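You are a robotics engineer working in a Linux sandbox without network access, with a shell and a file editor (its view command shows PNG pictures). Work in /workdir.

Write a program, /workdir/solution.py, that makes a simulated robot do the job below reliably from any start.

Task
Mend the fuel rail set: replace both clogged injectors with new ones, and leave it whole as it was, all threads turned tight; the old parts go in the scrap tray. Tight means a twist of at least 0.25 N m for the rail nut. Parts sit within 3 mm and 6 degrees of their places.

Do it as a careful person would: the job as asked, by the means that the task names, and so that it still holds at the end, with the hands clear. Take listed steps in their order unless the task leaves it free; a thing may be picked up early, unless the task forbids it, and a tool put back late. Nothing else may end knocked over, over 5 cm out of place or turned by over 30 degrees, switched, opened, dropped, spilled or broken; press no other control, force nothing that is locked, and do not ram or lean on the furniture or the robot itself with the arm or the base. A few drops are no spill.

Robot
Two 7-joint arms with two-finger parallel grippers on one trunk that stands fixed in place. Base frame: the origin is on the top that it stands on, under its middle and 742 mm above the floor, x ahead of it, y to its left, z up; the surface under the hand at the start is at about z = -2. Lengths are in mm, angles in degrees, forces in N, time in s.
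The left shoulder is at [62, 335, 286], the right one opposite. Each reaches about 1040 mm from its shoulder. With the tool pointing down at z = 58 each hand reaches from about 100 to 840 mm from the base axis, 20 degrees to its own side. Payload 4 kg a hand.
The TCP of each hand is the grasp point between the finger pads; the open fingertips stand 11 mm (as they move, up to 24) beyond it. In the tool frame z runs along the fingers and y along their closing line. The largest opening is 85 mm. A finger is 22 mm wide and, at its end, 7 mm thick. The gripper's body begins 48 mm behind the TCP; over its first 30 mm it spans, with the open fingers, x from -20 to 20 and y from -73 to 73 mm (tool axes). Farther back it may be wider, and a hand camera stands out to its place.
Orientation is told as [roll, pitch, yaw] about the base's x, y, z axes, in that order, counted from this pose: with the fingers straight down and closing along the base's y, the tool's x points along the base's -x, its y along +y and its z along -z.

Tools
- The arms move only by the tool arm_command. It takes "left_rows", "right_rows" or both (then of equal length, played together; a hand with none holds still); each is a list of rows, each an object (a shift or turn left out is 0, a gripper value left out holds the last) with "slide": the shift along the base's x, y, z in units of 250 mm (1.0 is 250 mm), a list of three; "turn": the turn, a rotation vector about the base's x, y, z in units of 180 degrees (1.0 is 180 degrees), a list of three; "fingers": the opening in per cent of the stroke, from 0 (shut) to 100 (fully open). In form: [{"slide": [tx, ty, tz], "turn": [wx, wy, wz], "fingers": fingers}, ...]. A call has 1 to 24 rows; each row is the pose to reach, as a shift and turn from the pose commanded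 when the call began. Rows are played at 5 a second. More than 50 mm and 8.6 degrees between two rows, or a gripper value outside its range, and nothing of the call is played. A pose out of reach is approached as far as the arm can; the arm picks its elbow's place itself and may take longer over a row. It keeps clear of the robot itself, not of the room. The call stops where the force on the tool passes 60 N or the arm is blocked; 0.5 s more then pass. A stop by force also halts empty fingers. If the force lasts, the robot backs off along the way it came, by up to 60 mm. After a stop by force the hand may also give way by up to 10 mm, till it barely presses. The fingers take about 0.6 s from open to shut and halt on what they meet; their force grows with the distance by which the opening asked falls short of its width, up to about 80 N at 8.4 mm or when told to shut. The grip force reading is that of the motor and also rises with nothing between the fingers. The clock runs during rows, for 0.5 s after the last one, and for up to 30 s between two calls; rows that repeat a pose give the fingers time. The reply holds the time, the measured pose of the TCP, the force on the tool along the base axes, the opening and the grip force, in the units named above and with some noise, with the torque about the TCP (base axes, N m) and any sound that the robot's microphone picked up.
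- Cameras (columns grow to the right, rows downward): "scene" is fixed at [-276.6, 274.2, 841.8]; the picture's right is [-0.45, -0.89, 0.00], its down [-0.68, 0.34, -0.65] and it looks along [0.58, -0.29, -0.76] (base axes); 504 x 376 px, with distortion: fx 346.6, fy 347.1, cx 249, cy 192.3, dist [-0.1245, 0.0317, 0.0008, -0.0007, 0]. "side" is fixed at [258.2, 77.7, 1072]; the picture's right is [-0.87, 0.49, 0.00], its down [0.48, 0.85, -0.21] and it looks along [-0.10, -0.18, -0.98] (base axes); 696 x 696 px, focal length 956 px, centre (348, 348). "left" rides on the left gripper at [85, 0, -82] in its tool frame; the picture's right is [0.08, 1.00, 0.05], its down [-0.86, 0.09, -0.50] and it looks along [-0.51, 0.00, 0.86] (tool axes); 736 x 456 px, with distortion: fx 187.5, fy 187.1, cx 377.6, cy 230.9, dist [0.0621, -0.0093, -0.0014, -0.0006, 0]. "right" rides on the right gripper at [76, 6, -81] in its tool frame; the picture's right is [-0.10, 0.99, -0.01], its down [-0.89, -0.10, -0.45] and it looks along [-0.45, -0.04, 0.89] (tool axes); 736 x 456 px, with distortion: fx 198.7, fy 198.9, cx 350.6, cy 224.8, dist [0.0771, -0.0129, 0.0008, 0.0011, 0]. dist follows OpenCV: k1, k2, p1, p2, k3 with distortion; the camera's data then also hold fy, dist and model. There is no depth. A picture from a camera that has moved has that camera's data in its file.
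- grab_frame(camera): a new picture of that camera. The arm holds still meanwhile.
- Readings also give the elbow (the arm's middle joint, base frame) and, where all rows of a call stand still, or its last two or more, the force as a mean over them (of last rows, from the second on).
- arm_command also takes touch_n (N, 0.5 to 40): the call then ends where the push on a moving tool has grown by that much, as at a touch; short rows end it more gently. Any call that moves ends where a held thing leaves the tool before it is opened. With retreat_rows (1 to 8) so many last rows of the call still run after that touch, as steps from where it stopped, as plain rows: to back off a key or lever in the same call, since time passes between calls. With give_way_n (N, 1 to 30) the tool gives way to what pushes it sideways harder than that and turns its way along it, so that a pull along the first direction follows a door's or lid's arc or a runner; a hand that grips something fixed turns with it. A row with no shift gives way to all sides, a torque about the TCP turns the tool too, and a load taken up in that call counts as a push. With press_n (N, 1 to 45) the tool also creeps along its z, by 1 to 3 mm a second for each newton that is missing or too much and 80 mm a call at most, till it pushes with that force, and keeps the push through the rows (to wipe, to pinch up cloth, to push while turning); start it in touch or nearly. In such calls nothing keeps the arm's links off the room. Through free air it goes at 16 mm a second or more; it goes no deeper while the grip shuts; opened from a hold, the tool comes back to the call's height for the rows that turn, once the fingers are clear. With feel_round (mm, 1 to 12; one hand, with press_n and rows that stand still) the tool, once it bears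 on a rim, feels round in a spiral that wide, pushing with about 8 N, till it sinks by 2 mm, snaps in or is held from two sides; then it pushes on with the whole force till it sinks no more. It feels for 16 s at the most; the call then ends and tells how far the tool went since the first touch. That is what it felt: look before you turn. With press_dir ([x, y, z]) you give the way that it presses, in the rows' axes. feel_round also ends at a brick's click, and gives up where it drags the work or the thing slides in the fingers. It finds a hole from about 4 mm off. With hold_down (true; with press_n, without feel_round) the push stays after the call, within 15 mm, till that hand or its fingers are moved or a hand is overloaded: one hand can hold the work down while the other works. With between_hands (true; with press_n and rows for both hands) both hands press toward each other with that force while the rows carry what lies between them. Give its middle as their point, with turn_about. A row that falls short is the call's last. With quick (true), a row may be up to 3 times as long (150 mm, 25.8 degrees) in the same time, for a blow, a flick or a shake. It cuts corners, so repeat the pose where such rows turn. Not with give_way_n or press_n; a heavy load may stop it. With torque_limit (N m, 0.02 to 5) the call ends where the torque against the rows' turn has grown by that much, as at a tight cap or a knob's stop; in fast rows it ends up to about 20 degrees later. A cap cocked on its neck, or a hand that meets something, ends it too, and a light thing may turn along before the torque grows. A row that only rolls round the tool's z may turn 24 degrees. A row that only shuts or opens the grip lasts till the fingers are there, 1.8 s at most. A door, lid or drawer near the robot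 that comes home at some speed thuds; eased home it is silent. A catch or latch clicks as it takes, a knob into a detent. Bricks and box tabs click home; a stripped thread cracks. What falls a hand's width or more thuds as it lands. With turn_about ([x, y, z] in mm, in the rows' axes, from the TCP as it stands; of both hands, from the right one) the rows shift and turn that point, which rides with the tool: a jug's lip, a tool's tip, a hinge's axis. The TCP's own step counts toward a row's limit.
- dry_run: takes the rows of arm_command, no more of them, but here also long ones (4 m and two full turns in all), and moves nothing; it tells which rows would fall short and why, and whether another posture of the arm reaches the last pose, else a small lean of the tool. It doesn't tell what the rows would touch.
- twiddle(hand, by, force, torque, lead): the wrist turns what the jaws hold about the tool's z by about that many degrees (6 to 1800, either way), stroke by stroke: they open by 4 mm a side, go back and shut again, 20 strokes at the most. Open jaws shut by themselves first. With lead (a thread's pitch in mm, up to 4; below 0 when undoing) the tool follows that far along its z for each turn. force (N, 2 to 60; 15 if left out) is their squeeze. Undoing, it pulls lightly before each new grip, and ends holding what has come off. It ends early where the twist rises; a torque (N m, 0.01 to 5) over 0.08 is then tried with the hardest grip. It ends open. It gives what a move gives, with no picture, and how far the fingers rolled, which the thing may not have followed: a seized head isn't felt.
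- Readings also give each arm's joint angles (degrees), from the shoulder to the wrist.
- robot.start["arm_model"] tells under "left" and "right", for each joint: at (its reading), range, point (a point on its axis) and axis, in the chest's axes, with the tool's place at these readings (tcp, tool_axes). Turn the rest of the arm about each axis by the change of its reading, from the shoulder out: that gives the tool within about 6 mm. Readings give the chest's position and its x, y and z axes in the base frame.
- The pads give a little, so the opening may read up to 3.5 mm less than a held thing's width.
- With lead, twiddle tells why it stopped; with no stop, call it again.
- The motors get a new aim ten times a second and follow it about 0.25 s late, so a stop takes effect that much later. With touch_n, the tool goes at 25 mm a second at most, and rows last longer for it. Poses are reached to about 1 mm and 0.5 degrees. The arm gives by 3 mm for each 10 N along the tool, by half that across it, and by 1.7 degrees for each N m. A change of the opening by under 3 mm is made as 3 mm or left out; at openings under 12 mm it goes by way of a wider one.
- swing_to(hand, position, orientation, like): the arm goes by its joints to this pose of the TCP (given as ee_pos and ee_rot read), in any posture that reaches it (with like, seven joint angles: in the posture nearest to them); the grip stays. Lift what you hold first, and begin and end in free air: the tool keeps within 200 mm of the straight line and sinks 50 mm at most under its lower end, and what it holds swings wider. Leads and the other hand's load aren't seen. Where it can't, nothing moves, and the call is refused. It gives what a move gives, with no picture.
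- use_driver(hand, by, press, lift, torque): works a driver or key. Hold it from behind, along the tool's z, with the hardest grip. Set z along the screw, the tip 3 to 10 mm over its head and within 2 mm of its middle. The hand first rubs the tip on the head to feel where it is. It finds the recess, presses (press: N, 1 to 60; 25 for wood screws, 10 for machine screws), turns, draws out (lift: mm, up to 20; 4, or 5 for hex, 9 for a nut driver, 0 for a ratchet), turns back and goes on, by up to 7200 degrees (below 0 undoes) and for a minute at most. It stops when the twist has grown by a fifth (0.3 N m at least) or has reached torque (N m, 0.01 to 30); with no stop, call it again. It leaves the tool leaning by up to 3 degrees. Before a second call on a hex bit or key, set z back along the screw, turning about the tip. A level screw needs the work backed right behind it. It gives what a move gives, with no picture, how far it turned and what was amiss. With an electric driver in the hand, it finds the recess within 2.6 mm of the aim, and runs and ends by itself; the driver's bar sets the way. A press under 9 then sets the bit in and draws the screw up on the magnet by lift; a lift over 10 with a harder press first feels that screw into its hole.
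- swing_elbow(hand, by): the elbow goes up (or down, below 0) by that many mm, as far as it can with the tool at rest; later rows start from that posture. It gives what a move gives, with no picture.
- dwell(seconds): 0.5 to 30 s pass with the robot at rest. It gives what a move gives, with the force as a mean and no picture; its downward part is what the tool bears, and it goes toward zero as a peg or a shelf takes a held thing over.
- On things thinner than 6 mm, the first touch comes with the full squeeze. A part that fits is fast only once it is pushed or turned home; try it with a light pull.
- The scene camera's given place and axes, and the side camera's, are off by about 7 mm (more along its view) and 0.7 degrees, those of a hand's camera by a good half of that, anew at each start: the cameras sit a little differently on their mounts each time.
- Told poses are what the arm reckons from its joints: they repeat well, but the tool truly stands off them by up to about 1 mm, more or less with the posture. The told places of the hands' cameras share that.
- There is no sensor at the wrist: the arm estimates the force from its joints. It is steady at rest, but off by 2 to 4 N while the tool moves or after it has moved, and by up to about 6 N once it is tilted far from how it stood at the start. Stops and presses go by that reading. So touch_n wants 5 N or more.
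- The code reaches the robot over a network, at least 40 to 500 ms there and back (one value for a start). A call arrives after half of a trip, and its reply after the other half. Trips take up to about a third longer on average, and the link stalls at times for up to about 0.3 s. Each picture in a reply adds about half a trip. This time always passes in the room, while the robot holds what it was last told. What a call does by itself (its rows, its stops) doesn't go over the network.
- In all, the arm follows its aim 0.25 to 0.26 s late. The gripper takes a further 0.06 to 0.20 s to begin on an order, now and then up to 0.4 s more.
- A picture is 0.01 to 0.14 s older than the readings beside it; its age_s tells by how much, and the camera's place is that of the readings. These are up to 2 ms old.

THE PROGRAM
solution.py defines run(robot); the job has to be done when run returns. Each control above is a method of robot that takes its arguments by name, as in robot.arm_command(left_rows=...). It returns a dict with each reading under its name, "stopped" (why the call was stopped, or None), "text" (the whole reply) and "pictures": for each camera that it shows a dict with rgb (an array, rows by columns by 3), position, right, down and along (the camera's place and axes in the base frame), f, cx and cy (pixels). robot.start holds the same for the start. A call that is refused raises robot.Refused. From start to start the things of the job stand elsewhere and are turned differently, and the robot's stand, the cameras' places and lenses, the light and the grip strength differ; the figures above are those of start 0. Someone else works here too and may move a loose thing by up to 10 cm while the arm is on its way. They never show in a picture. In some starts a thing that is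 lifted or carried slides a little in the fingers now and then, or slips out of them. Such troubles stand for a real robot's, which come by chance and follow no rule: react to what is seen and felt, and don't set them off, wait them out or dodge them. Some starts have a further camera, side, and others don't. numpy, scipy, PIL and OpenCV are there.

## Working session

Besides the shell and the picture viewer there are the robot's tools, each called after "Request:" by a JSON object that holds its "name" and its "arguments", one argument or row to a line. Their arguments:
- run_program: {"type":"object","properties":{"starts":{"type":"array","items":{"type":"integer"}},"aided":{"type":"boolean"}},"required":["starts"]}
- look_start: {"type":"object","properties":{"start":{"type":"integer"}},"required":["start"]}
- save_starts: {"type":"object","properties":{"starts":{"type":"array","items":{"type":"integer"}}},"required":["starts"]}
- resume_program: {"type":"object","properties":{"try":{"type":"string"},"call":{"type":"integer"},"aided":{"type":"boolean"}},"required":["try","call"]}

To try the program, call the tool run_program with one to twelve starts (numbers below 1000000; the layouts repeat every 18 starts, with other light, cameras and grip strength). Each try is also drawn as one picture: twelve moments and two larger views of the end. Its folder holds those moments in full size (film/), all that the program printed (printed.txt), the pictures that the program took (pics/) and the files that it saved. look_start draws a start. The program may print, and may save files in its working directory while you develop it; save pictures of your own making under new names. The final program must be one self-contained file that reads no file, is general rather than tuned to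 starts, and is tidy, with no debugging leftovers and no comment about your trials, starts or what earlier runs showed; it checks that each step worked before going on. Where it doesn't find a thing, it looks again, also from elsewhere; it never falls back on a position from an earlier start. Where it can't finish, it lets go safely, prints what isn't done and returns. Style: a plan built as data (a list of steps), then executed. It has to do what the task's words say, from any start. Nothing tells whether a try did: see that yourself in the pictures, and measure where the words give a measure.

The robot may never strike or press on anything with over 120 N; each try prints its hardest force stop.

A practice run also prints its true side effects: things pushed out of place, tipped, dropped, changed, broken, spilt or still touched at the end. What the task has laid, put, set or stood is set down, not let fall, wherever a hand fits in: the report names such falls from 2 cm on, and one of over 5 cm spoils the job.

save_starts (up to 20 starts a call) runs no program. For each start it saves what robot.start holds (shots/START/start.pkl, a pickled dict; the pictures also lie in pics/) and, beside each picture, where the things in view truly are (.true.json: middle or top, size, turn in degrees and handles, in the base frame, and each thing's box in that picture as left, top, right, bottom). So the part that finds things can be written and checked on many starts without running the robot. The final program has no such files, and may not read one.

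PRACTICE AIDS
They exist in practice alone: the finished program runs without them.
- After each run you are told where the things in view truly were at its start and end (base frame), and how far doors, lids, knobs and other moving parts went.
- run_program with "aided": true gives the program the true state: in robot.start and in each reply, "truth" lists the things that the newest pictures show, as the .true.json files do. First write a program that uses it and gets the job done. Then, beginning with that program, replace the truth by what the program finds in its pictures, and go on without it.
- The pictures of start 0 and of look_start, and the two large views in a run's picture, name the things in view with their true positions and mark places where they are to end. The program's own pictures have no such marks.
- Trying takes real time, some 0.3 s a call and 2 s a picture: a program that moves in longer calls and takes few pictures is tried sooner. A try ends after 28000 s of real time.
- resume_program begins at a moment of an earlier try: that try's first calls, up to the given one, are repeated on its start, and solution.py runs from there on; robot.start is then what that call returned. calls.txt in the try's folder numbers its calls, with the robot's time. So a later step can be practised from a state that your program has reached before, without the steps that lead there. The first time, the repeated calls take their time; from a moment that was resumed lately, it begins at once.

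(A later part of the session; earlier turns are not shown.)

```bash
cd /workdir/dev && cat src/e_hands.py; cat lib.py
```

```text
# ---------------------------------------------------------------- the hands

FREE_ROOM = 25.0
PLAY = 12.0
TOUCH = 10.0
GIVE = 0.3
BOWS = 0, -35, 35, -70, 70, -110, 110, -160, 160


def true_camera_shift(view):
    """How far a hand camera truly is off its told place, found from where it sees the open fingers.

    The view is given in the tool frame, and so is the shift.
    """
    h, t = OPEN / 2, fingertip(OPEN)
    edges = [(np.multiply(a, (1, side, 1)), np.multiply(b, (1, side, 1)), side) for side in (-1, 1)
             for a, b in (((-11, h, t - 30), (-11, h, t - 4)), ((-6.5, h, t), (7.5, h, t)))]
    points = np.vstack([np.linspace(a, b, 10) for a, b, _ in edges])
    along = np.repeat([unit(b - a) * side for a, b, side in edges], 10, axis=0)
    normals = unit(view.project(points + along) - view.project(points))[:, ::-1] * (1, -1)
    across = np.arange(-14, 14.1, 0.7)
    shifts = box(across, across, np.arange(-14, 14.1, 2)) @ axes_from(view.camera.at, Y).T
    pixels, light = view.project(points - shifts[:, None]), np.log(view.tint("light") + 20)
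    contrast = np.clip(sample(light, pixels + normals) - sample(light, pixels - normals), -0.6, 0.6).mean(1)
    shift = shifts[contrast.argmax()]
    for _ in range(3):
        seen = find_edges(view, "dark", view.project(points - shift), normals, 2)[0]
        shift = least_squares(lambda d: ((view.project(points - d) - seen) * normals).sum(1), shift,
                              loss="soft_l1", f_scale=0.3).x
    return shift


class Hand:
    """One arm with its gripper and camera. `readings` is shared by both hands."""

    def __init__(self, robot, name, readings):
        self.robot, self.name, self.readings = robot, name, readings
        self.side = 1 if name == "left" else -1
        self.shoulder = SHOULDER * (1, self.side, 1)
        self.rest = from_above((370, 540 * self.side, 380), 60 * self.side)
        self.aim = self.pose
        self.mount = self.pose.inverse() @ camera_of(robot.start["pictures"][name])
        self.correction = upright(ORIGIN)
        self.held, self.grasp, self.held_gap, self.snapped = None, None, 0.0, False
        self.grip = self.first_grip = self.grip_bias = None
        self.random = np.random.default_rng(0)

    def read(self, what):
        return np.array(self.readings[f"{self.name}_{what}"], float)

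    @property
    def pose(self):
        rotation = Rotation.from_euler("xyz", self.read("ee_rot"), degrees=True)
        return Pose(self.read("ee_pos"), rotation.as_matrix() @ DOWN)

    @property
    def gap(self):
        return float(self.read("finger_gap"))

    @property
    def push(self):
        """The force with which the tool pushes down; below 0 it pulls."""
        return self.read("contact_force")[2]

    @property
    def load(self):
        """The parts of what is held, in the tool frame."""
        return self.held.parts(self.grip) if self.held else []

    def reach_to(self, point):
        return norm((point - self.shoulder)[:2])

    def heard(self, sound):
        return any(line.startswith("heard") and sound in line for line in self.readings["text"].splitlines())

    def arm_parts(self, tool=None):
        """The arm's links as they stand, or as they would with the tool at a pose."""
        elbow = elbow_for(self.side, tool) if tool else self.read("elbow")
        return [rod(self.shoulder, elbow, 62), rod(elbow, (tool or self.pose).backed(HAND_LENGTH).at, 55)]

    def parts(self, tool=None):
        return self.arm_parts(tool) + (tool or self.pose).place(gripper_parts(self.gap) + WRIST_PARTS + self.load)

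    def gauge(self, obstacles, gap=None):
        """A function that tells how much room the arm and its load would have with the tool at a pose."""
        points = hand_points(round(gap or self.gap))
        points = np.vstack([points, wireframe(self.load, 15)]) if self.held else points

        def room(tool, solid=obstacles):
            forearm = np.linspace(elbow_for(self.side, tool), tool.backed(HAND_LENGTH).at, 8)
            return solid.clearance(tool(points), solid.clearance(forearm, 105) - 50)

        return room

    def take_picture(self):
        return self.robot.grab_frame(camera=self.name)["pictures"][self.name]

    def calibrate(self, pictures):
        """Sets the camera's place right by pictures from several poses, in whose mean only the fingers stay sharp."""
        mean = dict(pictures[0], rgb=np.mean([picture["rgb"] for picture in pictures], axis=0))
        self.correction = upright(true_camera_shift(View(mean, self.mount)) @ self.mount.axes)

    def look(self, picture=None):
        """The view of a picture from its camera, or else of a new one."""
        picture = picture or self.take_picture()
        view = View(picture, camera_of(picture) @ self.correction)
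        return view.without((camera_of(picture) @ self.mount.inverse()).place(gripper_parts(self.gap)))

    def take(self, thing, grasp):
        """Notes that the fingers have shut on a thing, which brings it to their middle."""
        self.held, self.grasp, self.held_gap = thing, grasp, self.gap
        self.grip = (grasp.tool.inverse() @ thing.pose).moved(grasp.tool.local(self.pose.at) * (-1, 0, -1))
        if grasp.hold == "top":
            self.know_grip(self.grip, self.look())

    def see_grip(self, view):
        return self.held.fit_in_hand([view.seen_from(self.pose)], self.first_grip)

    def know_grip(self, grip, view):
        """Takes a measure of the grip, and notes by how much the hand's own view is off it."""
        self.grip = self.first_grip = grip
        self.grip_bias = self.see_grip(view).inverse() @ grip

    def check_grip(self):
        """Looks how far a thing held by its top has slid in the fingers, and tells whether it is still held so."""
        if abs(self.gap - self.held_gap) > 2.5:
            self.grasp.hold = "awkward"
        if self.grasp.hold == "top":
            self.grip = self.see_grip(self.look()) @ self.grip_bias
        return self.grasp.hold == "top"

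    def tool_for_load(self, pose):
        """The tool pose that brings the held thing to a pose."""
        return pose @ self.grip.inverse()

    def leave(self):
        """Notes that the held thing stays where it is now."""
        thing, self.held = self.held, None
        thing.pose = self.pose @ self.grip
        return thing

    def rows(self, poses):
        """The rows for poses, with turns that run on smoothly past half a revolution."""
        rows, last = [], ORIGIN
        for shift, vector in map(self.aim.way_to, poses):
            last = min(vector, vector - 360 * unit(vector), key=lambda v: norm(v - last))
            rows.append({"slide": (shift / 250).tolist(), "turn": (last / 180).tolist()})
        return rows

    def note(self, reply, aim=None):
        """Takes in the reply to a call that moved this arm."""
        self.readings.update(reply)
        self.aim = self.pose if aim is None or reply["stopped"] else aim
        self.snapped = self.heard("snap") or self.snapped and not self.heard("pop")
        if self.held and (self.gap < self.held_gap / 2 or "left the tool" in reply["text"]):
            thing = self.leave()
            thing.lost = True
            raise Trouble(f"the {thing.name} slipped out of the {self.name} hand")

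    def command(self, rows, **options):
        """Plays rows and tells whether they were stopped."""
        aim = self.aim.moved(np.multiply(rows[-1].get("slide", ORIGIN), 250))
        aim = aim.turned(np.multiply(rows[-1].get("turn", ORIGIN), 180))
        self.note(self.robot.arm_command(**{f"{self.name}_rows": rows}, **options), aim)
        if "out of reach" in self.readings["text"]:
            self.aim = self.pose
            raise Trouble(f"the {self.name} arm cannot reach its place")
        return bool(self.readings["stopped"])

    def set_gap(self, gap):
        self.command([{"fingers": float(np.clip(gap / 85 * 100, 0, 100))}])

    def is_at(self, pose, slack):
        shift, vector = self.pose.way_to(pose)
        return norm(shift) < slack and norm(vector) < slack * 0.6

    def follow(self, poses):
        """Goes through poses in free air and comes to rest at the last."""
        poses = [*poses, poses[-1]]
        for first in range(0, len(poses), 24):
            if self.command(self.rows(poses[first:first + 24])):
                raise Trouble(f"the {self.name} arm was stopped on its way")
        if not self.is_at(poses[-1], 2.0):
            self.command([{}, {}])
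        if not self.is_at(poses[-1], 8.0):
            raise Trouble(f"the {self.name} arm did not get to its place")

    def line(self, goal, step, start=None):
        start = start or self.aim
        shift, vector = start.way_to(goal)
        count = int(max(norm(shift) / step, norm(vector) / 8)) + 1
        return [start.moved(shift * k / count).turned(vector * k / count) for k in range(1, count + 1)]

    def move(self, goal, step=30):
        self.follow(self.line(goal, step))

    def settle(self, goal):
        """Goes to a pose and corrects what the readings show to be left over."""
        for slack in (0.4, 0.8, 1.0):
            if self.is_at(goal, slack):
                break
            self.aim = self.pose
            self.move(goal)

    def shift(self, vector, step=30, **options):
        """Shifts the aim, in touch with things or not, and tells whether that was stopped."""
        return self.command(self.rows(self.line(self.aim.moved(vector), step)), **options)

    def feel(self, vector, force=TOUCH):
        """Shifts slowly and tells whether that ended at a touch. A touch counts once it is felt twice."""
        end, way, first_touch = self.aim.at + vector, unit(vector), None
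        while self.shift(vector, max(2.0, norm(vector) / 23), touch_n=force):
            vector = way * ((end - self.aim.at) @ way)
            if vector @ way < GIVE * force + 1 or first_touch is not None and norm(self.aim.at - first_touch) < 1:
                return True
            first_touch = self.aim.at
        return False

    def ease_off(self):
        """Stops pushing down or pulling up."""
        self.shift((self.pose.at - self.aim.at) * Z)

    def press(self, force):
        """Pushes down until a snap is heard, the force is reached or the tool is driven aside, and eases off."""
        for _ in range(18):
            is_over = self.snapped or self.push >= force or norm((self.pose.at - self.aim.at)[:2]) > 5
            if is_over or self.shift(-np.clip((force - self.push) / 10, 0.7, 2) * Z):
                break
        self.ease_off()

    def is_held_down(self):
        """Tells by a light pull whether what the fingers grip is fast."""
        height = self.pose.at[2]
        self.shift(4 * Z)
        rise = self.pose.at[2] - height
        self.shift(-4 * Z)
        return rise < 2.5

    def roll(self, angle, rise=0.0, step=11, **options):
        """Turns the upright tool about the vertical, and tells whether that was stopped."""
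        count = int(abs(angle) / step) + 1
        axis = -self.aim.axes[:, 2]
        return self.command([{"turn": (axis * angle * k / count / 180).tolist(),
                              "slide": [0, 0, rise * k / count / 250]}
                             for k in range(1, count + 1)], **options)

    def twist_met(self, angle):
        """Turns what lies between the fingers with the hardest grip, lets go, and tells the twist that this freed."""
        self.set_gap(0)
        self.roll(angle)
        twist = self.read("wrist_torque")[2]
        self.set_gap(self.gap + PLAY / 2)
        return twist - self.read("wrist_torque")[2]

    def can_bend_to(self, pose):
        joints = joints_for(self.side, pose)
        return all(JOINTS_POSSIBLE[k, 0] <= joints[k] <= JOINTS_POSSIBLE[k, 1] for k in (3, 5))

    def raised(self, pose, height):
        """The pose lifted toward a height, as far as the joints allow."""
        while pose.at[2] < height and self.can_bend_to(pose.moved(20 * Z)):
            pose = pose.moved(20 * Z)
        return pose

    def drawn_clear(self, pose, room):
        """The pose drawn back until it has room round it, as far as the joints allow."""
        best, most = pose, room(pose)
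        for backed in map(pose.backed, range(15, 160, 15)):
            if most >= FREE_ROOM or not self.can_bend_to(backed):
                break
            best, most = max((best, most), (backed, room(backed)), key=lambda pair: pair[1])
        return best

    def arc(self, first, last):
        """The tool poses by which the joints go straight from one posture to another."""
        postures = np.linspace(first, last, int(abs(last - first).max() / 3) + 2)
        fine = [tool_for(self.side, joints) for joints in postures]
        steps = [max(norm(shift) / 40, norm(vector) / 7) for shift, vector in map(Pose.way_to, fine, fine[1:])]
        even_steps = np.linspace(0, sum(steps), int(sum(steps) + 1.99))
        shares = np.interp(even_steps, np.cumsum([0] + steps), np.linspace(0, 1, len(fine)))
        return [tool_for(self.side, first + (last - first) * share) for share in shares[1:]]

    def bowed(self, poses, bow):
        """The way on from the first of these poses to the last, with its middle bent aside by so much."""
        aside = bow * turn(Z * heading(poses[-1].at - poses[0].at)) @ Y
        shares = 1 - np.linspace(-1, 1, len(poses)) ** 4
        poses = [pose.moved(share * aside) for pose, share in zip(poses, shares)]
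        return [pose for start, goal in zip(poses, poses[1:]) for pose in self.line(goal, 45, start)]

    def search(self, first, last, is_free):
        """A free route between postures, from trees of short moves grown at both ends; None if they do not meet."""
        def nearest(tree, joints):
            return min(tree, key=lambda path: norm((path[-1] - joints) * JOINT_LEVERS))

        trees = [[first]], [[last]]
        for count in range(1200):
            target = self.random.uniform(*JOINTS_POSSIBLE.T)
            path = nearest(trees[count % 2], target)
            way = target - path[-1]
            path = path + [path[-1] + way * min(1, self.random.uniform(4, 25) / norm(way * JOINT_LEVERS))]
            if is_free(self.arc(*path[-2:])):
                trees[count % 2].append(path)
                rest = nearest(trees[1 - count % 2], path[-1])
                if is_free(self.arc(path[-1], rest[-1])):
                    path, route = (rest + path[::-1] if count % 2 else path + rest[::-1]), []
                    while len(path) > 1:
                        far = next((k for k in range(len(path) - 1, 1, -1) if is_free(self.arc(path[0], path[k]))), 1)
                        route, path = route + self.arc(path[0], path[far]), path[far:]
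                    return route
        return None

    def plain_routes(self, start, goal):
        """Routes between two poses that rise, cross and sink, the lowest first; for a load also ones that bow aside."""
        for height in (0, 120, 180, 240, 320, 420):
            up, down = self.raised(start, height), self.raised(goal, height)
            arc = [up] + self.arc(joints_for(self.side, up), joints_for(self.side, down))
            for bow in BOWS if self.held else BOWS[:1]:
                crossing = self.bowed(arc, bow)
                if not bow or all(map(self.can_bend_to, crossing)):
                    yield self.line(up, 40, start) + crossing + self.line(goal, 30, down)

    def routes(self, start, goal, room, parts, hazard):
        """Free routes between two poses, the safest first. They come close only to parts that are close at an end."""
        def is_free(route):
            return all(-120 < pose.at[0] < 720 and abs(pose.at[1]) < 660 and room(pose, kept_clear) >= 0
                       for pose in route[1::2] + route[::2])

        def risk(route):
            return hazard(np.array([self.held.middle(pose @ self.grip) for pose in route])).sum() if self.held else 0

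        plain = sorted(self.plain_routes(start, goal), key=risk)
        solids = (Solid([part]) for part in parts)
        at_ends = np.array([min(FREE_ROOM, room(start, solid), room(goal, solid)) for solid in solids])
        for slack in (3, 13, 19):
            kept_clear = Solid(parts, np.maximum(at_ends - slack, min(at_ends.min() - 3, 12)))
            yield from filter(is_free, plain)
            yield from filter(None, [self.search(joints_for(self.side, start), joints_for(self.side, goal), is_free)])

    def can_follow(self, poses):
        some = poses[::-(len(poses) // 24 + 1)][::-1]
        try:
            return "every row is in reach" in self.robot.dry_run(**{f"{self.name}_rows": self.rows(some)})["text"]
        except self.robot.Refused:
            return False

    def ease_posture(self):
        """Rolls the wrist back from beyond half a turn and brings the elbow up, which is where routes expect them."""
        wrist = self.read("joint angles")[6]
        if abs(wrist - joints_for(self.side, self.pose)[6]) > 260:
            self.roll(0.3 * wrist * self.side)
        for _ in range(3):
            if norm(self.read("elbow") - elbow_for(self.side, self.pose)) > 130:
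                self.note(self.robot.swing_elbow(hand=self.name, by=400))

    def is_wound_up(self):
        """Tells whether an empty arm is in quite another posture than routes expect."""
        joints = self.read("joint angles")
        return not self.held and (abs(joints[0]) > 160 or abs(joints - joints_for(self.side, self.pose)).max() > 120)

    def unwind(self):
        """At rest, goes by the joints to the posture that routes expect there, with the elbow out of the way."""
        joints = joints_for(self.side, self.rest)
        angles = Rotation.from_matrix(self.rest.axes @ DOWN).as_euler("xyz", degrees=True)
        if abs(self.read("joint angles") - joints).max() > 20:
            with contextlib.suppress(self.robot.Refused):
                self.note(self.robot.swing_to(hand=self.name, position=self.rest.at.tolist(),
                                              orientation=angles.tolist(), like=joints.tolist()))

    def travel(self, goal, obstacles, gap=None, hazard=None):
        """Goes to a pose, clear of the obstacles, and arrives with this opening."""
        room, present_room = self.gauge(obstacles, gap), self.gauge(obstacles)
        if room(goal) < -3:
            raise NoRoom(f"there is no room for the {self.name} hand at its place")
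        way_out = self.drawn_clear(self.aim, lambda pose: min(room(pose), present_room(pose)))
        if way_out is not self.aim:
            self.move(way_out)
        if gap and abs(gap - self.gap) > 2:
            self.set_gap(gap)
        self.ease_posture()
        way_in, self.aim = self.drawn_clear(goal, room), self.pose
        for route in self.routes(self.aim, way_in, room, obstacles.parts, hazard):
            route += self.line(goal, 25, way_in)
            if self.can_follow(route):
                self.follow(route)
                self.ease_posture()
                return
        raise NoRoom(f"the {self.name} arm finds no way to its place")
import glob as _g
for _f in sorted(_g.glob('/workdir/dev/src/[a-y]*.py')): exec(compile(open(_f).read(),_f,'exec'))
np.set_printoptions(precision=2,suppress=True,linewidth=200)
from mont import mont
def vzoom(view, at, size=80, px=400, up=(0,0,1), parts=(), covers=(), hulls=(), pts=(), gain=1.0, img=None):
    at=np.asarray(at,float); eye=view.camera.at; v=at-eye; D=norm(v); v=v/D
    r=unit(np.cross(v,up)); d=np.cross(v,r); g=(np.arange(px)-px/2+.5)/px*size
    uv=view.project(at+g[None,:,None]*r+g[:,None,None]*d).astype(np.float32)
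    src=np.clip(view.rgb[...,::-1]*gain,0,255).astype(np.uint8) if img is None else img
    im=cv2.remap(src,uv[...,0],uv[...,1],cv2.INTER_CUBIC)
    def pp(P):
        c=(np.asarray(P,float)-eye)@np.array([r,d,v]).T; return c[:,:2]/np.maximum(c[:,2:],1)*D/size*px+px/2-.5
    if len(parts):
        w,n=outline(view,parts,covers)
        for p in pp(w@np.vstack(parts)): cv2.circle(im,tuple((p*16).astype(int)),12,(0,0,255),-1,cv2.LINE_AA,4)
    for h in hulls: cv2.polylines(im,[cv2.convexHull((pp(h)*16).astype(np.int32))],True,(0,255,255),1,cv2.LINE_AA,4)
    if len(pts):
        for p in pp(pts): cv2.circle(im,tuple((p*16).astype(int)),24,(255,0,255),-1,cv2.LINE_AA,4)
    return im
def fixed(p): return View(p,camera_of(p))
import pickle
def loadview(f, corr=None):
    d=pickle.load(open(f,'rb')); p=dict(d['pic']); p['rgb']=cv2.imdecode(p['rgb'],1)
    v=View(p,camera_of(p)@(corr or Pose(*d['corr']))); v.mount=Pose(*d['mount']); v.tool=camera_of(p)@v.mount.inverse(); v=v.without([v.tool(x) for x in gripper_parts(d['gap'])])
    v.d=d; v.pic=p; v.tag=d['tag']; v.hand=d['hand']; v.gap=d['gap']; v.file=f
    return v
def views(run): return [loadview(f) for f in sorted(_g.glob(f'/workdir/runs/{run}/v*.pkl'))]
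def rtruth(run): return pickle.load(open(f'/workdir/runs/{run}/truth.pkl','rb'))
def vortho(v,z=0,x=(-150,750),y=(-800,800),mm=3,img=None):
    P=np.stack(np.broadcast_arrays(np.arange(x[1],x[0],-mm)[:,None],np.arange(y[1],y[0],-mm)[None],z),-1).astype(float); uv=v.project(P).astype(np.float32)
    src=np.clip(v.rgb[...,::-1]*v.clear[...,None],0,255).astype(np.uint8) if img is None else img
    return cv2.remap(src,uv[...,0],uv[...,1],cv2.INTER_LINEAR)
def bgr(v): return np.clip(v.rgb[...,::-1],0,255).astype(np.uint8)
SURV=['015_start2']+['016_start%d'%i for i in (0,3,7,9,13,16)]

def armparts(v):
    out=[]
    for n in ('left','right'):
        h=Hand.__new__(Hand); h.name=n; h.side=1 if n=='left' else -1; h.shoulder=SHOULDER*(1,h.side,1); h.readings=v.d['readings']; h.held=None
        out+=h.parts() if n!=v.hand else h.arm_parts()
    return out
def survey(r,tags=('start','rest','inner','front')): return [v.without(armparts(v)+STAND_PARTS) for v in views(r) if v.tag in tags]
def tfix(r):
    T=rtruth(r); N=sorted([np.array(t['centre']) for t in T if t['name']=='rail nut'],key=lambda p:-p[1]); s=norm((N[1]-N[0])[:2])/316
    rail=[t for t in T if t['name']=='fuel rail'][0]
    return upright([*((N[0]+N[1])/2)[:2],rail['centre'][2]-123*s],heading(N[1]-N[0])),s
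def seatedparts(F,s): return [p for x in SEATS for p in (F@upright(np.array([x,0,SEAT_HEIGHT])*s)).place(INJECTOR_BODY,s)]
def flat(v,P,a,b,ra,rb,s,k=8,step=5,gain=1.3):
    A=np.arange(ra[0]*k,ra[1]*k)/k; B=np.arange(rb[1]*k,rb[0]*k,-1)/k
    uv=v.project(P(s*(A[None,:,None]*np.array(a)+B[:,None,None]*np.array(b)))).astype(np.float32)
    im=cv2.remap(np.clip(v.rgb[...,::-1]*gain,0,255).astype(np.uint8),uv[...,0],uv[...,1],cv2.INTER_CUBIC); g=im.copy()
    for i,x in enumerate(A):
        if x%step==0: cv2.line(g,(i,0),(i,len(B)),(0,255,255),1)
    for i,x in enumerate(B):
        if x%step==0: cv2.line(g,(0,i),(len(A),i),(0,255,255),1)
    im=cv2.addWeighted(im,.85,g,.15,0)
    for i,x in enumerate(A):
        if x%(2*step)==0: cv2.putText(im,str(int(x)),(i+1,10),0,.35,(0,0,255))
    for i,x in enumerate(B):
        if x%(2*step)==0: cv2.putText(im,str(int(x)),(1,i-1),0,.35,(0,0,255))
    return im
def V(run,n): return loadview(f'/workdir/runs/{run}/v{n:03d}.pkl')
def meta(run): return [(int(f[-7:-4]),pickle.load(open(f,'rb'))) for f in sorted(_g.glob(f'/workdir/runs/{run}/v*.pkl'))]
def runs(p): return [f.split('/')[-1] for f in sorted(_g.glob(f'/workdir/runs/{p}_start*'))]
def sel(p,who='',tag=''): return [V(r,n) for r in runs(p) for n,d in meta(r) if who in d['who'] and tag in (d['tag'] or '')]
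def held(v): return v.tool@Pose(*v.d['held'][v.hand][1])
def scale(v): return v.d['bench'][1]
def frame(v): return Pose(*v.d['bench'][0])
def label(im,v,t=''): cv2.putText(im,v.file.split('/')[-2].replace('_start',' s')+' '+v.file[-7:-4]+' '+t,(3,13),0,.45,(0,255,255)); return im
def near(v,p,kind=''): return min((t for t in v.d['truth'] if 'centre' in t and kind in t['name']),key=lambda t:norm(p-t['centre']),default=None)
def show(ims,cols): mont(ims,'/workdir/v/a.jpg',cols); print('shown',len(ims))
def bench_of(r):
    import os
    f='/tmp/bench_%s.pkl'%r
    if not os.path.exists(f): pickle.dump(Bench([v.without(armparts(v)+STAND_PARTS) for v in (V(r,n) for n in range(1,9))]),open(f,'wb'))
    return pickle.load(open(f,'rb'))
def sync(b,d):
    b.frame=Pose(*d['bench'][0]); b.scale=d['bench'][1]
    for t,(_,p),l in zip(b.things,d['bench'][2],d.get('lost') or [0]*9): t.pose=Pose(*p); t.scale=b.scale; t.lost=l
def pairs(r,kind='nut'):
    M=meta(r); skip=False
    for (n,d),(m,e) in zip(M,M[1:]):
        if skip: skip=False; continue
        if kind in (d['tag'] or '') and 'look_at' in d['who'].split('<') and 'look_at' in e['who'].split('<') and e['truth']:
            skip=True; vs=[V(r,n),V(r,m)]; table=frame(vs[0]).at[2]
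            class T: pass
            sg=[]
            for v in vs: t=T(); t.camera=v.tool; sg.append((t,v.tool.backed(-100).at))
            place=crossing(sg); far=norm(place-vs[0].tool.at)>200
            if angle_between(vs[0].tool.axes[:,2],vs[1].tool.axes[:,2])<5:
                t=vs[0].tool; place=t.at+t.axes[:,2]*(table+10-t.at[2])/t.axes[2,2]; far=norm(place-t.at)>200
            yield n,[v.without(armparts(v)) for v in vs],place,far,e
def worker_at(r,n):
    from truth import start
    class Rb:
        class Refused(Exception): pass
        def dry_run(s,**k): return dict(text='every row is in reach')
    b=bench_of(r); v=V(r,n); sync(b,v.d); rb=Rb(); rb.start=start(0); w=Worker(rb); w.bench=b; w.hands[0].readings.update(v.d['readings'])
    for h in w.hands:
        h.aim=h.pose
        if h.name==v.hand: h.mount=v.mount
    return w
```

```bash
cd /workdir/dev && grep -n "STEP\|DROP\|PRINT\|SEE" ../runs/046_start62/log.txt | sed 's/  */ /g; s/cpu.*//' | cut -c1-170 | sed -n 1,140p
```

```text
1: 0.0 #0 STEP find the set, the tray and the new injectors
27: 79.8 #31 SEE injector find match 0.60 [300.4 271.9 -4.2] yaw 110.8 tilt 97.0 | err [-11.6 -0.1 -7.2] yaw -71.0 tilt 90 
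28: 79.8 #31 SEE injector find match 0.56 [279.1 103.7 -1.9] yaw 101.8 tilt 98.0 | err [-2.9 -2.3 -4.9] yaw 132.0 tilt 90 
29: 79.8 #31 STEP take off the first rail nut
39: 110.2 #42 SEE nut find match 0.93 [305.4 52.3 126.9] yaw 0.0 tilt 0.0 | err [0.4 0.3 0.9] yaw -16.0 tilt 0 
86: 230.2 #88 SEE nut fit_in_hand [305.5 52.1 131.9] yaw 81.4 tilt 0.1 | err [-0.5 0.1 -0.1] yaw 4.0 tilt 0 grip [-0. -0. 28.4] chg [-0. -0. 1.5] [ 0. 0. -0.] 
91: 239.9 #93 SEE nut fit_in_hand [444.6 199.8 21.7] yaw 81.4 tilt 0.1 | err [-0.4 -0.2 -0.3] yaw 4.0 tilt 0 grip [-0. -0. 28.1] chg [-0. -0. 1.3] [ 0. 0. -0.] 
96: 249.1 #97 STEP take off the second rail nut
107: 273.5 #109 SEE nut find match 0.73 [ 305.8 -242.8 123.1] yaw 0.0 tilt 0.0 | err [-1.2 -0.8 -0.9] yaw -90.0 tilt 0 
164: 434.6 #165 SEE nut fit_in_hand [ 305.7 -242.4 132.2] yaw 149.2 tilt 0.3 | err [-1.3 0.6 0.2] yaw -13.0 tilt 0 grip [-0. 0. 26.2] chg [-0. 0. -0.7] [-0. 0. -0.] 
167: 440.4 #168 DROP nut
169: 444.2 #169 PRINT Trouble in the step 'take off the second rail nut': the nut slipped out of the right hand.
172: 447.6 #171 STEP take off the second rail nut
179: 462.6 #179 SEE nut find match 0.67 [ 305.9 -242.7 130.8] yaw 0.0 tilt 0.0 | err [-1.1 -0.7 -1.2] yaw -23.0 tilt 0 
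184: 472.9 #185 SEE nut find match 0.72 [ 306.2 -242.8 131.5] yaw 0.0 tilt 0.0 | err [-0.8 -0.8 -0.5] yaw -23.0 tilt 0 
188: 479.0 #189 SEE nut fit match 0.76 [ 306. -242.7 131.5] yaw 0.0 tilt 0.0 | err [-1. -0.7 -0.5] yaw -23.0 tilt 0 
189: 479.0 #189 SEE nut fit match 0.77 [ 305.5 -242.5 130.7] yaw 0.0 tilt 0.0 | err [-1.5 -0.5 -1.3] yaw -23.0 tilt 0 
194: 486.4 #193 SEE nut fit_in_hand [ 306.2 -242.5 132.3] yaw -0.3 tilt 0.2 | err [-0.8 -0.5 0.3] yaw -23.0 tilt 0 grip [-0.1 0. 26.3] chg [-0. 0. -0.9] [-0. 0. -0.] 
198: 496.1 #197 SEE nut fit_in_hand [144.5 99.5 22.5] yaw 0.1 tilt 0.4 | err [-0.5 -0.5 -0.5] yaw -23.0 tilt 0 grip [-0.1 0. 26.8] chg [-0. 0. -0.4] [-0. 0. 0.] 
203: 505.8 #201 STEP take off the rail
212: 522.9 #210 SEE rail fit_in_hand [305.4 -95.3 108.1] yaw -89.8 tilt 0.2 | err [-0.6 -0.3 -0.9] yaw -90.0 tilt 0 grip [-0.2 -0. 33.1] chg [-0. -0. 0.5] [ 0. 0. -0.] 
217: 535.8 #215 SEE rail fit_in_hand [ 469.9 -549.8 36.7] yaw 179.9 tilt 0.4 | err [-1.1 0.2 -0.3] yaw 180.0 tilt 1 grip [-0.2 -0. 32.8] chg [-0. -0. 0.2] [ 0. -0. -0.] 
222: 545.5 #219 STEP scrap the first clogged injector
232: 562.7 #229 SEE injector fit_in_hand [ 300.7 -128.8 64.6] yaw -92.3 tilt 0.3 | err [-0.3 0.2 -1.4] yaw -90.0 tilt 0 grip [ 0.1 -0. 77.5] chg [ 0.5 -0. 1.3] [0. 0.6 2.
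249: 609.0 #249 SEE injector find match 0.76 [ 249.5 -387.8 13.6] yaw -140.3 tilt 86.0 | err [ 0.5 -1.8 6.6] yaw 32.0 tilt 90 
250: 609.0 #249 STEP scrap the second clogged injector
258: 623.1 #257 SEE injector fit_in_hand [ 301.1 -195.7 63.8] yaw -94.5 tilt 0.3 | err [-0.9 0.3 -2.2] yaw -90.0 tilt 0 grip [-1. -0. 78.8] chg [-0.3 -0. 2.2] [-0. -0.3 4
263: 634.0 #263 DROP injector
265: 639.0 #264 PRINT Trouble in the step 'scrap the second clogged injector': the injector slipped out of the right hand.
268: 642.5 #266 STEP scrap the second clogged injector
275: 655.9 #274 SEE injector find match 0.67 [ 280.2 -418.4 4. ] yaw -78.8 tilt 70.8 | err [-0.8 1.6 -5. ] yaw -75.0 tilt 72 
280: 666.3 #280 SEE injector find match 0.71 [ 279.9 -416.9 8.5] yaw -81.1 tilt 70.6 | err [-1.1 3.1 -0.5] yaw -75.0 tilt 72 
284: 675.6 #284 SEE injector fit match 0.67 [ 280.3 -418.6 9.8] yaw -73.2 tilt 71.3 | err [-0.7 1.4 0.8] yaw -75.0 tilt 72 
285: 675.6 #284 SEE injector fit match 0.65 [ 280.2 -419.9 9.3] yaw -77.7 tilt 69.5 | err [-0.8 0.1 0.3] yaw -75.0 tilt 72 
303: 716.3 #304 SEE injector find match 0.70 [ 312.5 -366.8 10.1] yaw -22.0 tilt 82.4 | err [-2.5 0.2 1.1] yaw 154.0 tilt 72 
304: 716.3 #304 STEP fit the first new injector
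312: 737.9 #314 SEE injector find match 0.88 [312.3 272. 2.6] yaw -74.1 tilt 90.7 | err [ 0.3 0. -0.4] yaw -71.0 tilt 90 
318: 756.4 #321 SEE injector fit match 0.86 [312.3 271.9 1.9] yaw -74.6 tilt 90.9 | err [ 0.3 -0.1 -1.1] yaw -71.0 tilt 90 
319: 756.4 #321 SEE injector fit match 0.84 [312.8 272. 2.4] yaw -76.6 tilt 91.3 | err [ 0.8 -0. -0.6] yaw -71.0 tilt 90 
325: 769.7 #327 DROP injector
327: 775.7 #328 PRINT Trouble in the step 'fit the first new injector': the injector slipped out of the right hand.
330: 779.3 #330 STEP fit the first new injector
338: 802.2 #340 SEE injector find match 0.82 [163.1 146.5 9.4] yaw 4.0 tilt 90.9 | err [ 1.1 -0.5 6.4] yaw -178.0 tilt 90 
349: 831.6 #353 SEE injector find match 0.83 [162. 145.7 1.2] yaw -169.1 tilt 88.5 | err [-0. -1.3 -1.8] yaw -178.0 tilt 90 
353: 839.0 #357 SEE injector fit match 0.83 [161.6 145.5 1.3] yaw -169.4 tilt 88.3 | err [-0.4 -1.5 -1.7] yaw -178.0 tilt 90 
354: 839.0 #357 SEE injector fit match 0.87 [161.2 144.3 0.6] yaw 174.6 tilt 91.3 | err [-0.8 -2.7 -2.4] yaw -178.0 tilt 90 
371: 879.0 #376 SEE injector fit match 0.86 [151.9 81.9 336.4] yaw -44.7 tilt 35.0 | err [-1.1 -1.1 -0.6] yaw -42.0 tilt 36 
372: 879.0 #376 SEE injector fit match 0.86 [151.8 81.9 336.3] yaw -45.6 tilt 35.0 | err [-1.2 -1.1 -0.7] yaw -42.0 tilt 36 
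373: 879.0 #376 SEE injector fit match 0.86 [151.9 81.9 336.4] yaw -44.6 tilt 35.0 | err [-1.1 -1.1 -0.6] yaw -42.0 tilt 36 
374: 879.0 #376 SEE injector fit match 0.86 [151.7 82. 336.1] yaw -47.2 tilt 35.1 | err [-1.3 -1. -0.9] yaw -42.0 tilt 36 
375: 879.0 #376 SEE injector fit match 0.86 [151.9 81.9 336.5] yaw -44.6 tilt 34.9 | err [-1.1 -1.1 -0.5] yaw -42.0 tilt 36 
376: 879.0 #376 SEE injector fit match 0.86 [151.8 81.9 336.3] yaw -45.1 tilt 35.1 | err [-1.2 -1.1 -0.7] yaw -42.0 tilt 36 
377: 879.0 #376 SEE injector fit match 0.86 [151.7 82. 336.1] yaw -47.1 tilt 35.1 | err [-1.3 -1. -0.9] yaw -42.0 tilt 36 
378: 879.0 #376 SEE injector fit match 0.85 [151.9 81.9 336.4] yaw -44.3 tilt 35.0 | err [-1.1 -1.1 -0.6] yaw -42.0 tilt 36 
379: 879.0 #376 SEE injector fit match 0.73 [151.1 82.4 335.4] yaw -59.6 tilt 25.0 | err [-1.9 -0.6 -1.6] yaw -42.0 tilt 36 
384: 887.5 #380 SEE injector fit_in_hand [152.5 83.2 336.6] yaw -42.9 tilt 34.2 | err [-0.5 0.2 -0.4] yaw -42.0 tilt 36 grip [-3.1 -0. 75.4] chg [-2.4 -0. -1.1] [ 0. -2.5
389: 891.1 #384 SEE injector fit_in_hand [151.6 82.1 336.8] yaw -42.6 tilt 35.9 | err [-1.4 -0.9 -0.2] yaw -42.0 tilt 36 grip [-0.1 -0.7 75.8] chg [ 0.6 -0.7 -0.6] [ 0.7 
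390: 891.1 #384 SEE injector fit_in_hand [152.9 83.4 336.9] yaw -42.7 tilt 34.7 | err [-0.1 0.4 -0.1] yaw -42.0 tilt 36 grip [-3.9 -0.7 75. ] chg [-3.8 -0. -0.8] [-0. -4.
397: 914.1 #392 SEE injector fit_in_hand [ 303. -129.2 95.7] yaw -90.0 tilt 3.6 | err [ 0. -0.2 0.7] yaw -90.0 tilt 0 grip [-3.6 -0.7 74.4] chg [-3.5 -0. -1.4] [ 0. -3.6 
410: 934.7 #405 SEE seat [ 301. -129. 66.] yaw -88.2 tilt 0.0 | err [-0. -0. -0.] yaw -89.0 tilt 0 home yaw -89.9
411: 934.7 #405 STEP fit the second new injector
417: 950.5 #412 SEE injector find match 0.81 [281.8 105. 6.8] yaw -47.4 tilt 89.4 | err [-0.2 -1. 3.8] yaw 132.0 tilt 90 
424: 971.4 #420 SEE injector fit match 0.83 [281.6 105.4 6.7] yaw -48.9 tilt 89.1 | err [-0.4 -0.6 3.7] yaw 132.0 tilt 90 
425: 971.4 #420 SEE injector fit match 0.82 [281. 104.7 5.5] yaw -48.1 tilt 89.7 | err [-1. -1.3 2.5] yaw 132.0 tilt 90 
442:1009.7 #439 SEE injector find match 0.88 [165.6 -11. 1.9] yaw -177.5 tilt 88.6 | err [-0.4 -1. -1.1] yaw 177.0 tilt 90 
449:1031.1 #447 SEE injector fit match 0.83 [165.6 -10.8 2.6] yaw -176.5 tilt 88.6 | err [-0.4 -0.8 -0.4] yaw 177.0 tilt 90 
450:1031.1 #447 SEE injector fit match 0.83 [165.5 -9.5 2.1] yaw 176.3 tilt 90.3 | err [-0.5 0.5 -0.9] yaw 177.0 tilt 90 
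464:1065.2 #463 SEE injector fit match 0.65 [178.8 -20. 292.8] yaw 31.6 tilt 35.5 | err [ 0.8 -0. -0.2] yaw 30.0 tilt 36 
465:1065.2 #463 SEE injector fit match 0.64 [178.8 -19.9 292.8] yaw 31.5 tilt 35.9 | err [ 0.8 0.1 -0.2] yaw 30.0 tilt 36 
466:1065.2 #463 SEE injector fit match 0.65 [178.8 -20. 292.8] yaw 31.6 tilt 35.5 | err [ 0.8 -0. -0.2] yaw 30.0 tilt 36 
467:1065.2 #463 SEE injector fit match 0.64 [178.8 -19.9 292.7] yaw 31.3 tilt 35.6 | err [ 0.8 0.1 -0.3] yaw 30.0 tilt 36 
468:1065.2 #463 SEE injector fit match 0.65 [178.8 -19.9 292.8] yaw 31.4 tilt 35.7 | err [ 0.8 0.1 -0.2] yaw 30.0 tilt 36 
469:1065.2 #463 SEE injector fit match 0.65 [178.7 -19.9 292.8] yaw 31.3 tilt 36.2 | err [ 0.7 0.1 -0.2] yaw 30.0 tilt 36 
470:1065.2 #463 SEE injector fit match 0.65 [178.8 -20. 292.8] yaw 31.6 tilt 35.7 | err [ 0.8 0. -0.2] yaw 30.0 tilt 36 
471:1065.2 #463 SEE injector fit match 0.65 [178.8 -20. 292.8] yaw 31.5 tilt 35.4 | err [ 0.8 -0. -0.2] yaw 30.0 tilt 36 
472:1065.2 #463 SEE injector fit match 0.65 [178.9 -20. 292.7] yaw 31.5 tilt 35.3 | err [ 0.9 -0. -0.3] yaw 30.0 tilt 36 
478:1075.3 #468 SEE injector fit_in_hand [179.1 -22.5 292.9] yaw 28.2 tilt 31.8 | err [ 0.1 -2.5 -0.1] yaw 30.0 tilt 36 grip [ 4.9 0. 75. ] chg [ 4.4 0. -1.3] [0.2 4.6 5.
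483:1079.3 #472 SEE injector fit_in_hand [178.6 -20.9 291.9] yaw 30.1 tilt 35.6 | err [-0.4 -0.9 -1.1] yaw 30.0 tilt 36 grip [ 2.1 1.2 76.5] chg [1.6 1.2 0.2] [-1.2 0.8 2
484:1079.3 #472 SEE injector fit_in_hand [178.6 -20.9 291.8] yaw 30.1 tilt 35.5 | err [-0.4 -0.9 -1.2] yaw 30.0 tilt 36 grip [ 2.2 1.2 76.6] chg [ 0.1 -0. 0.1] [0. 0.1 0.
490:1099.7 #479 SEE injector fit_in_hand [ 300.8 -196.8 94.1] yaw -90.1 tilt 1.0 | err [-1.2 -0.8 -0.9] yaw -90.0 tilt 1 grip [ 0.8 1.2 77. ] chg [-1.3 -0. 0.5] [ 0. -1.4
503:1121.1 #492 SEE seat [ 301. -196.2 66. ] yaw -88.7 tilt 0.0 | err [-1. -0.2 -0. ] yaw -89.0 tilt 0 home yaw -89.9
504:1121.1 #492 STEP put the rail back
509:1131.8 #498 SEE rail find match 0.75 [ 468.9 -549.7 15.1] yaw -179.8 tilt 0.0 | err [-2.1 0.3 -0.9] yaw 180.0 tilt 0 
513:1137.9 #502 SEE rail fit match 0.75 [ 468.9 -549.6 15.1] yaw -179.8 tilt 0.0 | err [-2.1 0.4 -0.9] yaw 180.0 tilt 0 
514:1137.9 #502 SEE rail fit match 0.78 [ 467.2 -549.4 14.1] yaw 180.0 tilt 0.0 | err [-3.8 0.6 -1.9] yaw 180.0 tilt 0 
519:1144.6 #506 SEE rail fit_in_hand [ 470.6 -550.5 15.9] yaw 179.6 tilt 0.5 | err [ 0.6 0.5 -0.1] yaw 180.0 tilt 0 grip [ 0.3 -0. 32.1] chg [-0. -0. -0.1] [ 0. -0. -0.] 
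523:1155.7 #510 SEE rail fit_in_hand [305.7 -95.2 140.3] yaw -89.8 tilt 0.5 | err [-0.3 0.8 0.3] yaw -90.0 tilt 1 grip [ 0.3 -0. 31.5] chg [-0. -0. -0.7] [ 0. 0. -0.] 
539:1178.6 #525 STEP screw the first rail nut on tight
551:1209.6 #539 SEE nut find match 0.90 [445.1 199.9 1.9] yaw 0.0 tilt 0.0 | err [ 0.1 -0.1 0.9] yaw 4.0 tilt 0 
555:1218.7 #543 SEE nut fit match 0.93 [445.2 199.9 1.8] yaw 0.0 tilt 0.0 | err [ 0.2 -0.1 0.8] yaw 4.0 tilt 0 
556:1218.7 #543 SEE nut fit match 1.00 [444.5 199.9 0.6] yaw 0.0 tilt 0.0 | err [-0.5 -0.1 -0.4] yaw 4.0 tilt 0 
561:1226.0 #547 SEE nut fit_in_hand [445.2 200.2 1.6] yaw -0.1 tilt 0.3 | err [0.2 0.2 0.6] yaw 4.0 tilt 0 grip [-0.6 -0. 26.9] chg [-0. -0. 0.3] [ 0. 0. -0.] 
563:1230.8 #549 DROP nut
565:1234.6 #550 PRINT Trouble in the step 'screw the first rail nut on tight': the nut slipped out of the left hand.
568:1238.2 #552 STEP screw the first rail nut on tight
575:1251.3 #560 SEE nut find match 0.75 [284.6 209.9 5.6] yaw 0.0 tilt 0.0 | err [ 1.6 -1.1 4.6] yaw 163.0 tilt 180 
580:1262.8 #566 SEE nut find match 0.77 [283.1 211.8 1.8] yaw 180.0 tilt 180.0 | err [0.1 0.8 0.8] yaw 163.0 tilt 180 
584:1271.5 #570 SEE nut fit match 0.78 [283.3 211.8 1.9] yaw 180.0 tilt 180.0 | err [0.3 0.8 0.9] yaw 163.0 tilt 180 
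585:1271.5 #570 SEE nut fit match 0.31 [283.8 211.4 2.3] yaw 180.0 tilt 180.0 | err [0.8 0.4 1.3] yaw 163.0 tilt 180 
604:1318.1 #591 SEE nut find match 0.55 [590.2 322.8 7.7] yaw 0.0 tilt 90.0 | err [-2.8 0.8 1.7] yaw 149.0 tilt 90 
609:1328.9 #597 SEE nut find match 0.53 [590.2 319.8 7.7] yaw 0.0 tilt 90.0 | err [-2.8 -2.2 1.7] yaw 149.0 tilt 90 
614:1340.4 #603 SEE nut find match 0.54 [594.2 320.8 5.7] yaw 0.0 tilt 90.0 | err [ 1.2 -1.2 -0.3] yaw 149.0 tilt 90 
620:1353.6 #610 SEE nut find match 0.54 [597.2 321.8 7.7] yaw 0.0 tilt 90.0 | err [ 4.2 -0.2 1.7] yaw 149.0 tilt 90 
627:1372.2 #618 SEE nut find match 0.53 [602.2 316.8 7.7] yaw 0.0 tilt 90.0 | err [ 9.2 -5.2 1.7] yaw 149.0 tilt 90 
632:1383.1 #624 SEE nut find match 0.53 [589.2 320.8 7.7] yaw 0.0 tilt 90.0 | err [-3.8 -1.2 1.7] yaw 149.0 tilt 90 
639:1399.1 #632 SEE nut find match 0.53 [591. 316. 7.7] yaw 0.0 tilt 90.0 | err [-2. -6. 1.7] yaw 149.0 tilt 90 
645:1416.8 #639 SEE nut find match 0.54 [596. 320. 5.7] yaw 0.0 tilt 90.0 | err [ 3. -2. -0.3] yaw 149.0 tilt 90 
650:1427.5 #645 SEE nut find match 0.54 [591. 322. 7.7] yaw 0.0 tilt 90.0 | err [-2. 0. 1.7] yaw 149.0 tilt 90 
656:1441.6 #652 SEE nut find match 0.53 [595. 327. 7.7] yaw 0.0 tilt 90.0 | err [2. 5. 1.7] yaw 149.0 tilt 90 
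662:1457.9 #659 SEE nut find match 0.53 [594. 321. 5.7] yaw 0.0 tilt 90.0 | err [ 1. -1. -0.3] yaw 149.0 tilt 90 
667:1468.6 #665 SEE nut find match 0.54 [592. 321. 7.7] yaw 0.0 tilt 90.0 | err [-1. -1. 1.7] yaw 149.0 tilt 90 
672:1479.7 #671 SEE nut find match 0.25 [338. 539. 5.7] yaw 0.0 tilt 90.0 | err [-255. 217. -0.3] yaw 149.0 tilt 90 
678:1494.0 #678 SEE nut find match 0.37 [302.7 54.1 113.6] yaw 180.0 tilt 180.0 | err [157.7 -46.9 112.6] yaw -23.0 tilt 0 
683:1505.3 #684 SEE nut find match 0.19 [379.7 14.9 25.4] yaw 0.0 tilt 0.0 | err [234.7 -86.1 24.4] yaw -23.0 tilt 0 
692:1530.3 #695 SEE nut find match 0.23 [ 276.1 -219.5 0.3] yaw 0.0 tilt 0.0 | err [ 131.1 -320.5 -0.7] yaw -23.0 tilt 0 
699:1548.2 #703 SEE nut find match 0.21 [ 305.8 -233.2 -5.9] yaw 180.0 tilt 180.0 | err [ 160.8 -334.2 -6.9] yaw -23.0 tilt 0 
706:1566.7 #711 SEE nut find match 0.20 [ 325. -326. 3.7] yaw 0.0 tilt 90.0 | err [ 180. -427. 2.7] yaw -23.0 tilt 0 
711:1577.9 #717 SEE nut find match 0.16 [ 303.4 -387.3 -4.4] yaw 0.0 tilt 0.0 | err [ 158.4 -488.3 -5.4] yaw -23.0 tilt 0 
712:1577.9 #717 PRINT Trouble in the step 'screw the first rail nut on tight': the nut is nowhere to be seen.
715:1582.8 #719 STEP screw the first rail nut on tight
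723:1603.8 #729 SEE nut find match 0.53 [595.2 320.8 7.7] yaw 0.0 tilt 90.0 | err [ 2.2 -1.2 1.7] yaw 149.0 tilt 90 
729:1619.4 #736 SEE nut find match 0.54 [599.2 318.8 7.7] yaw 0.0 tilt 90.0 | err [ 6.2 -3.2 1.7] yaw 149.0 tilt 90 
734:1628.3 #742 SEE nut find match 0.54 [599.2 317.8 3.7] yaw 0.0 tilt 90.0 | err [ 6.2 -4.2 -2.3] yaw 149.0 tilt 90 
740:1642.0 #749 SEE nut find match 0.54 [595.2 320.8 7.7] yaw 0.0 tilt 90.0 | err [ 2.2 -1.2 1.7] yaw 149.0 tilt 90 
745:1650.8 #755 SEE nut find match 0.55 [591.2 321.8 7.7] yaw 0.0 tilt 90.0 | err [-1.8 -0.2 1.7] yaw 149.0 tilt 90 
750:1659.9 #761 SEE nut find match 0.55 [591.2 322.8 7.7] yaw 0.0 tilt 90.0 | err [-1.8 0.8 1.7] yaw 149.0 tilt 90 
756:1674.1 #768 SEE nut find match 0.55 [585. 320. 7.7] yaw 0.0 tilt 90.0 | err [-8. -2. 1.7] yaw 149.0 tilt 90 
762:1690.6 #775 SEE nut find match 0.53 [602. 317. 7.7] yaw 0.0 tilt 90.0 | err [ 9. -5. 1.7] yaw 149.0 tilt 90 
767:1702.3 #781 SEE nut find match 0.55 [591. 321. 7.7] yaw 0.0 tilt 90.0 | err [-2. -1. 1.7] yaw 149.0 tilt 90 
773:1716.2 #788 SEE nut find match 0.23 [334. 24.9 0.5] yaw 180.0 tilt 180.0 | err [189. -76.1 -0.5] yaw -23.0 tilt 0 
778:1728.5 #794 SEE nut find match 0.14 [-61. 420. 7.7] yaw 0.0 tilt 90.0 | err [-206. 319. 6.7] yaw -23.0 tilt 0 
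784:1743.6 #801 SEE nut find match 0.11 [295.6 -31.3 52.5] yaw 180.0 tilt 180.0 | err [ 150.6 -132.3 51.5] yaw -23.0 tilt 0 
794:1773.3 #813 SEE nut find match 0.17 [ 353.2 -150.3 83.8] yaw 180.0 tilt 180.0 | err [ 208.2 -251.3 82.8] yaw -23.0 tilt 0 
800:1787.9 #820 SEE nut find match 0.24 [ 265. -205. 5.7] yaw 0.0 tilt 90.0 | err [ 120. -306. 4.7] yaw -23.0 tilt 0 
807:1806.5 #828 SEE nut find match 0.18 [ 317. -375. 5.7] yaw 0.0 tilt 90.0 | err [ 172. -476. 4.7] yaw -23.0 tilt 0 
813:1822.4 #835 SEE nut find match 0.17 [ 271.3 -237. -1.9] yaw 180.0 tilt 180.0 | err [ 126.3 -338. -2.9] yaw -23.0 tilt 0 
814:1822.4 #835 PRINT Trouble in the step 'screw the first rail nut on tight': the nut is nowhere to be seen.
817:1827.6 #837 STEP screw the first rail nut on tight
823:1839.7 #845 SEE nut find match 0.54 [596.2 318.8 3.7] yaw 0.0 tilt 90.0 | err [ 3.2 -3.2 -2.3] yaw 149.0 tilt 90 
828:1848.9 #851 SEE nut find match 0.55 [593.2 319.8 3.7] yaw 0.0 tilt 90.0 | err [ 0.2 -2.2 -2.3] yaw 149.0 tilt 90 
```

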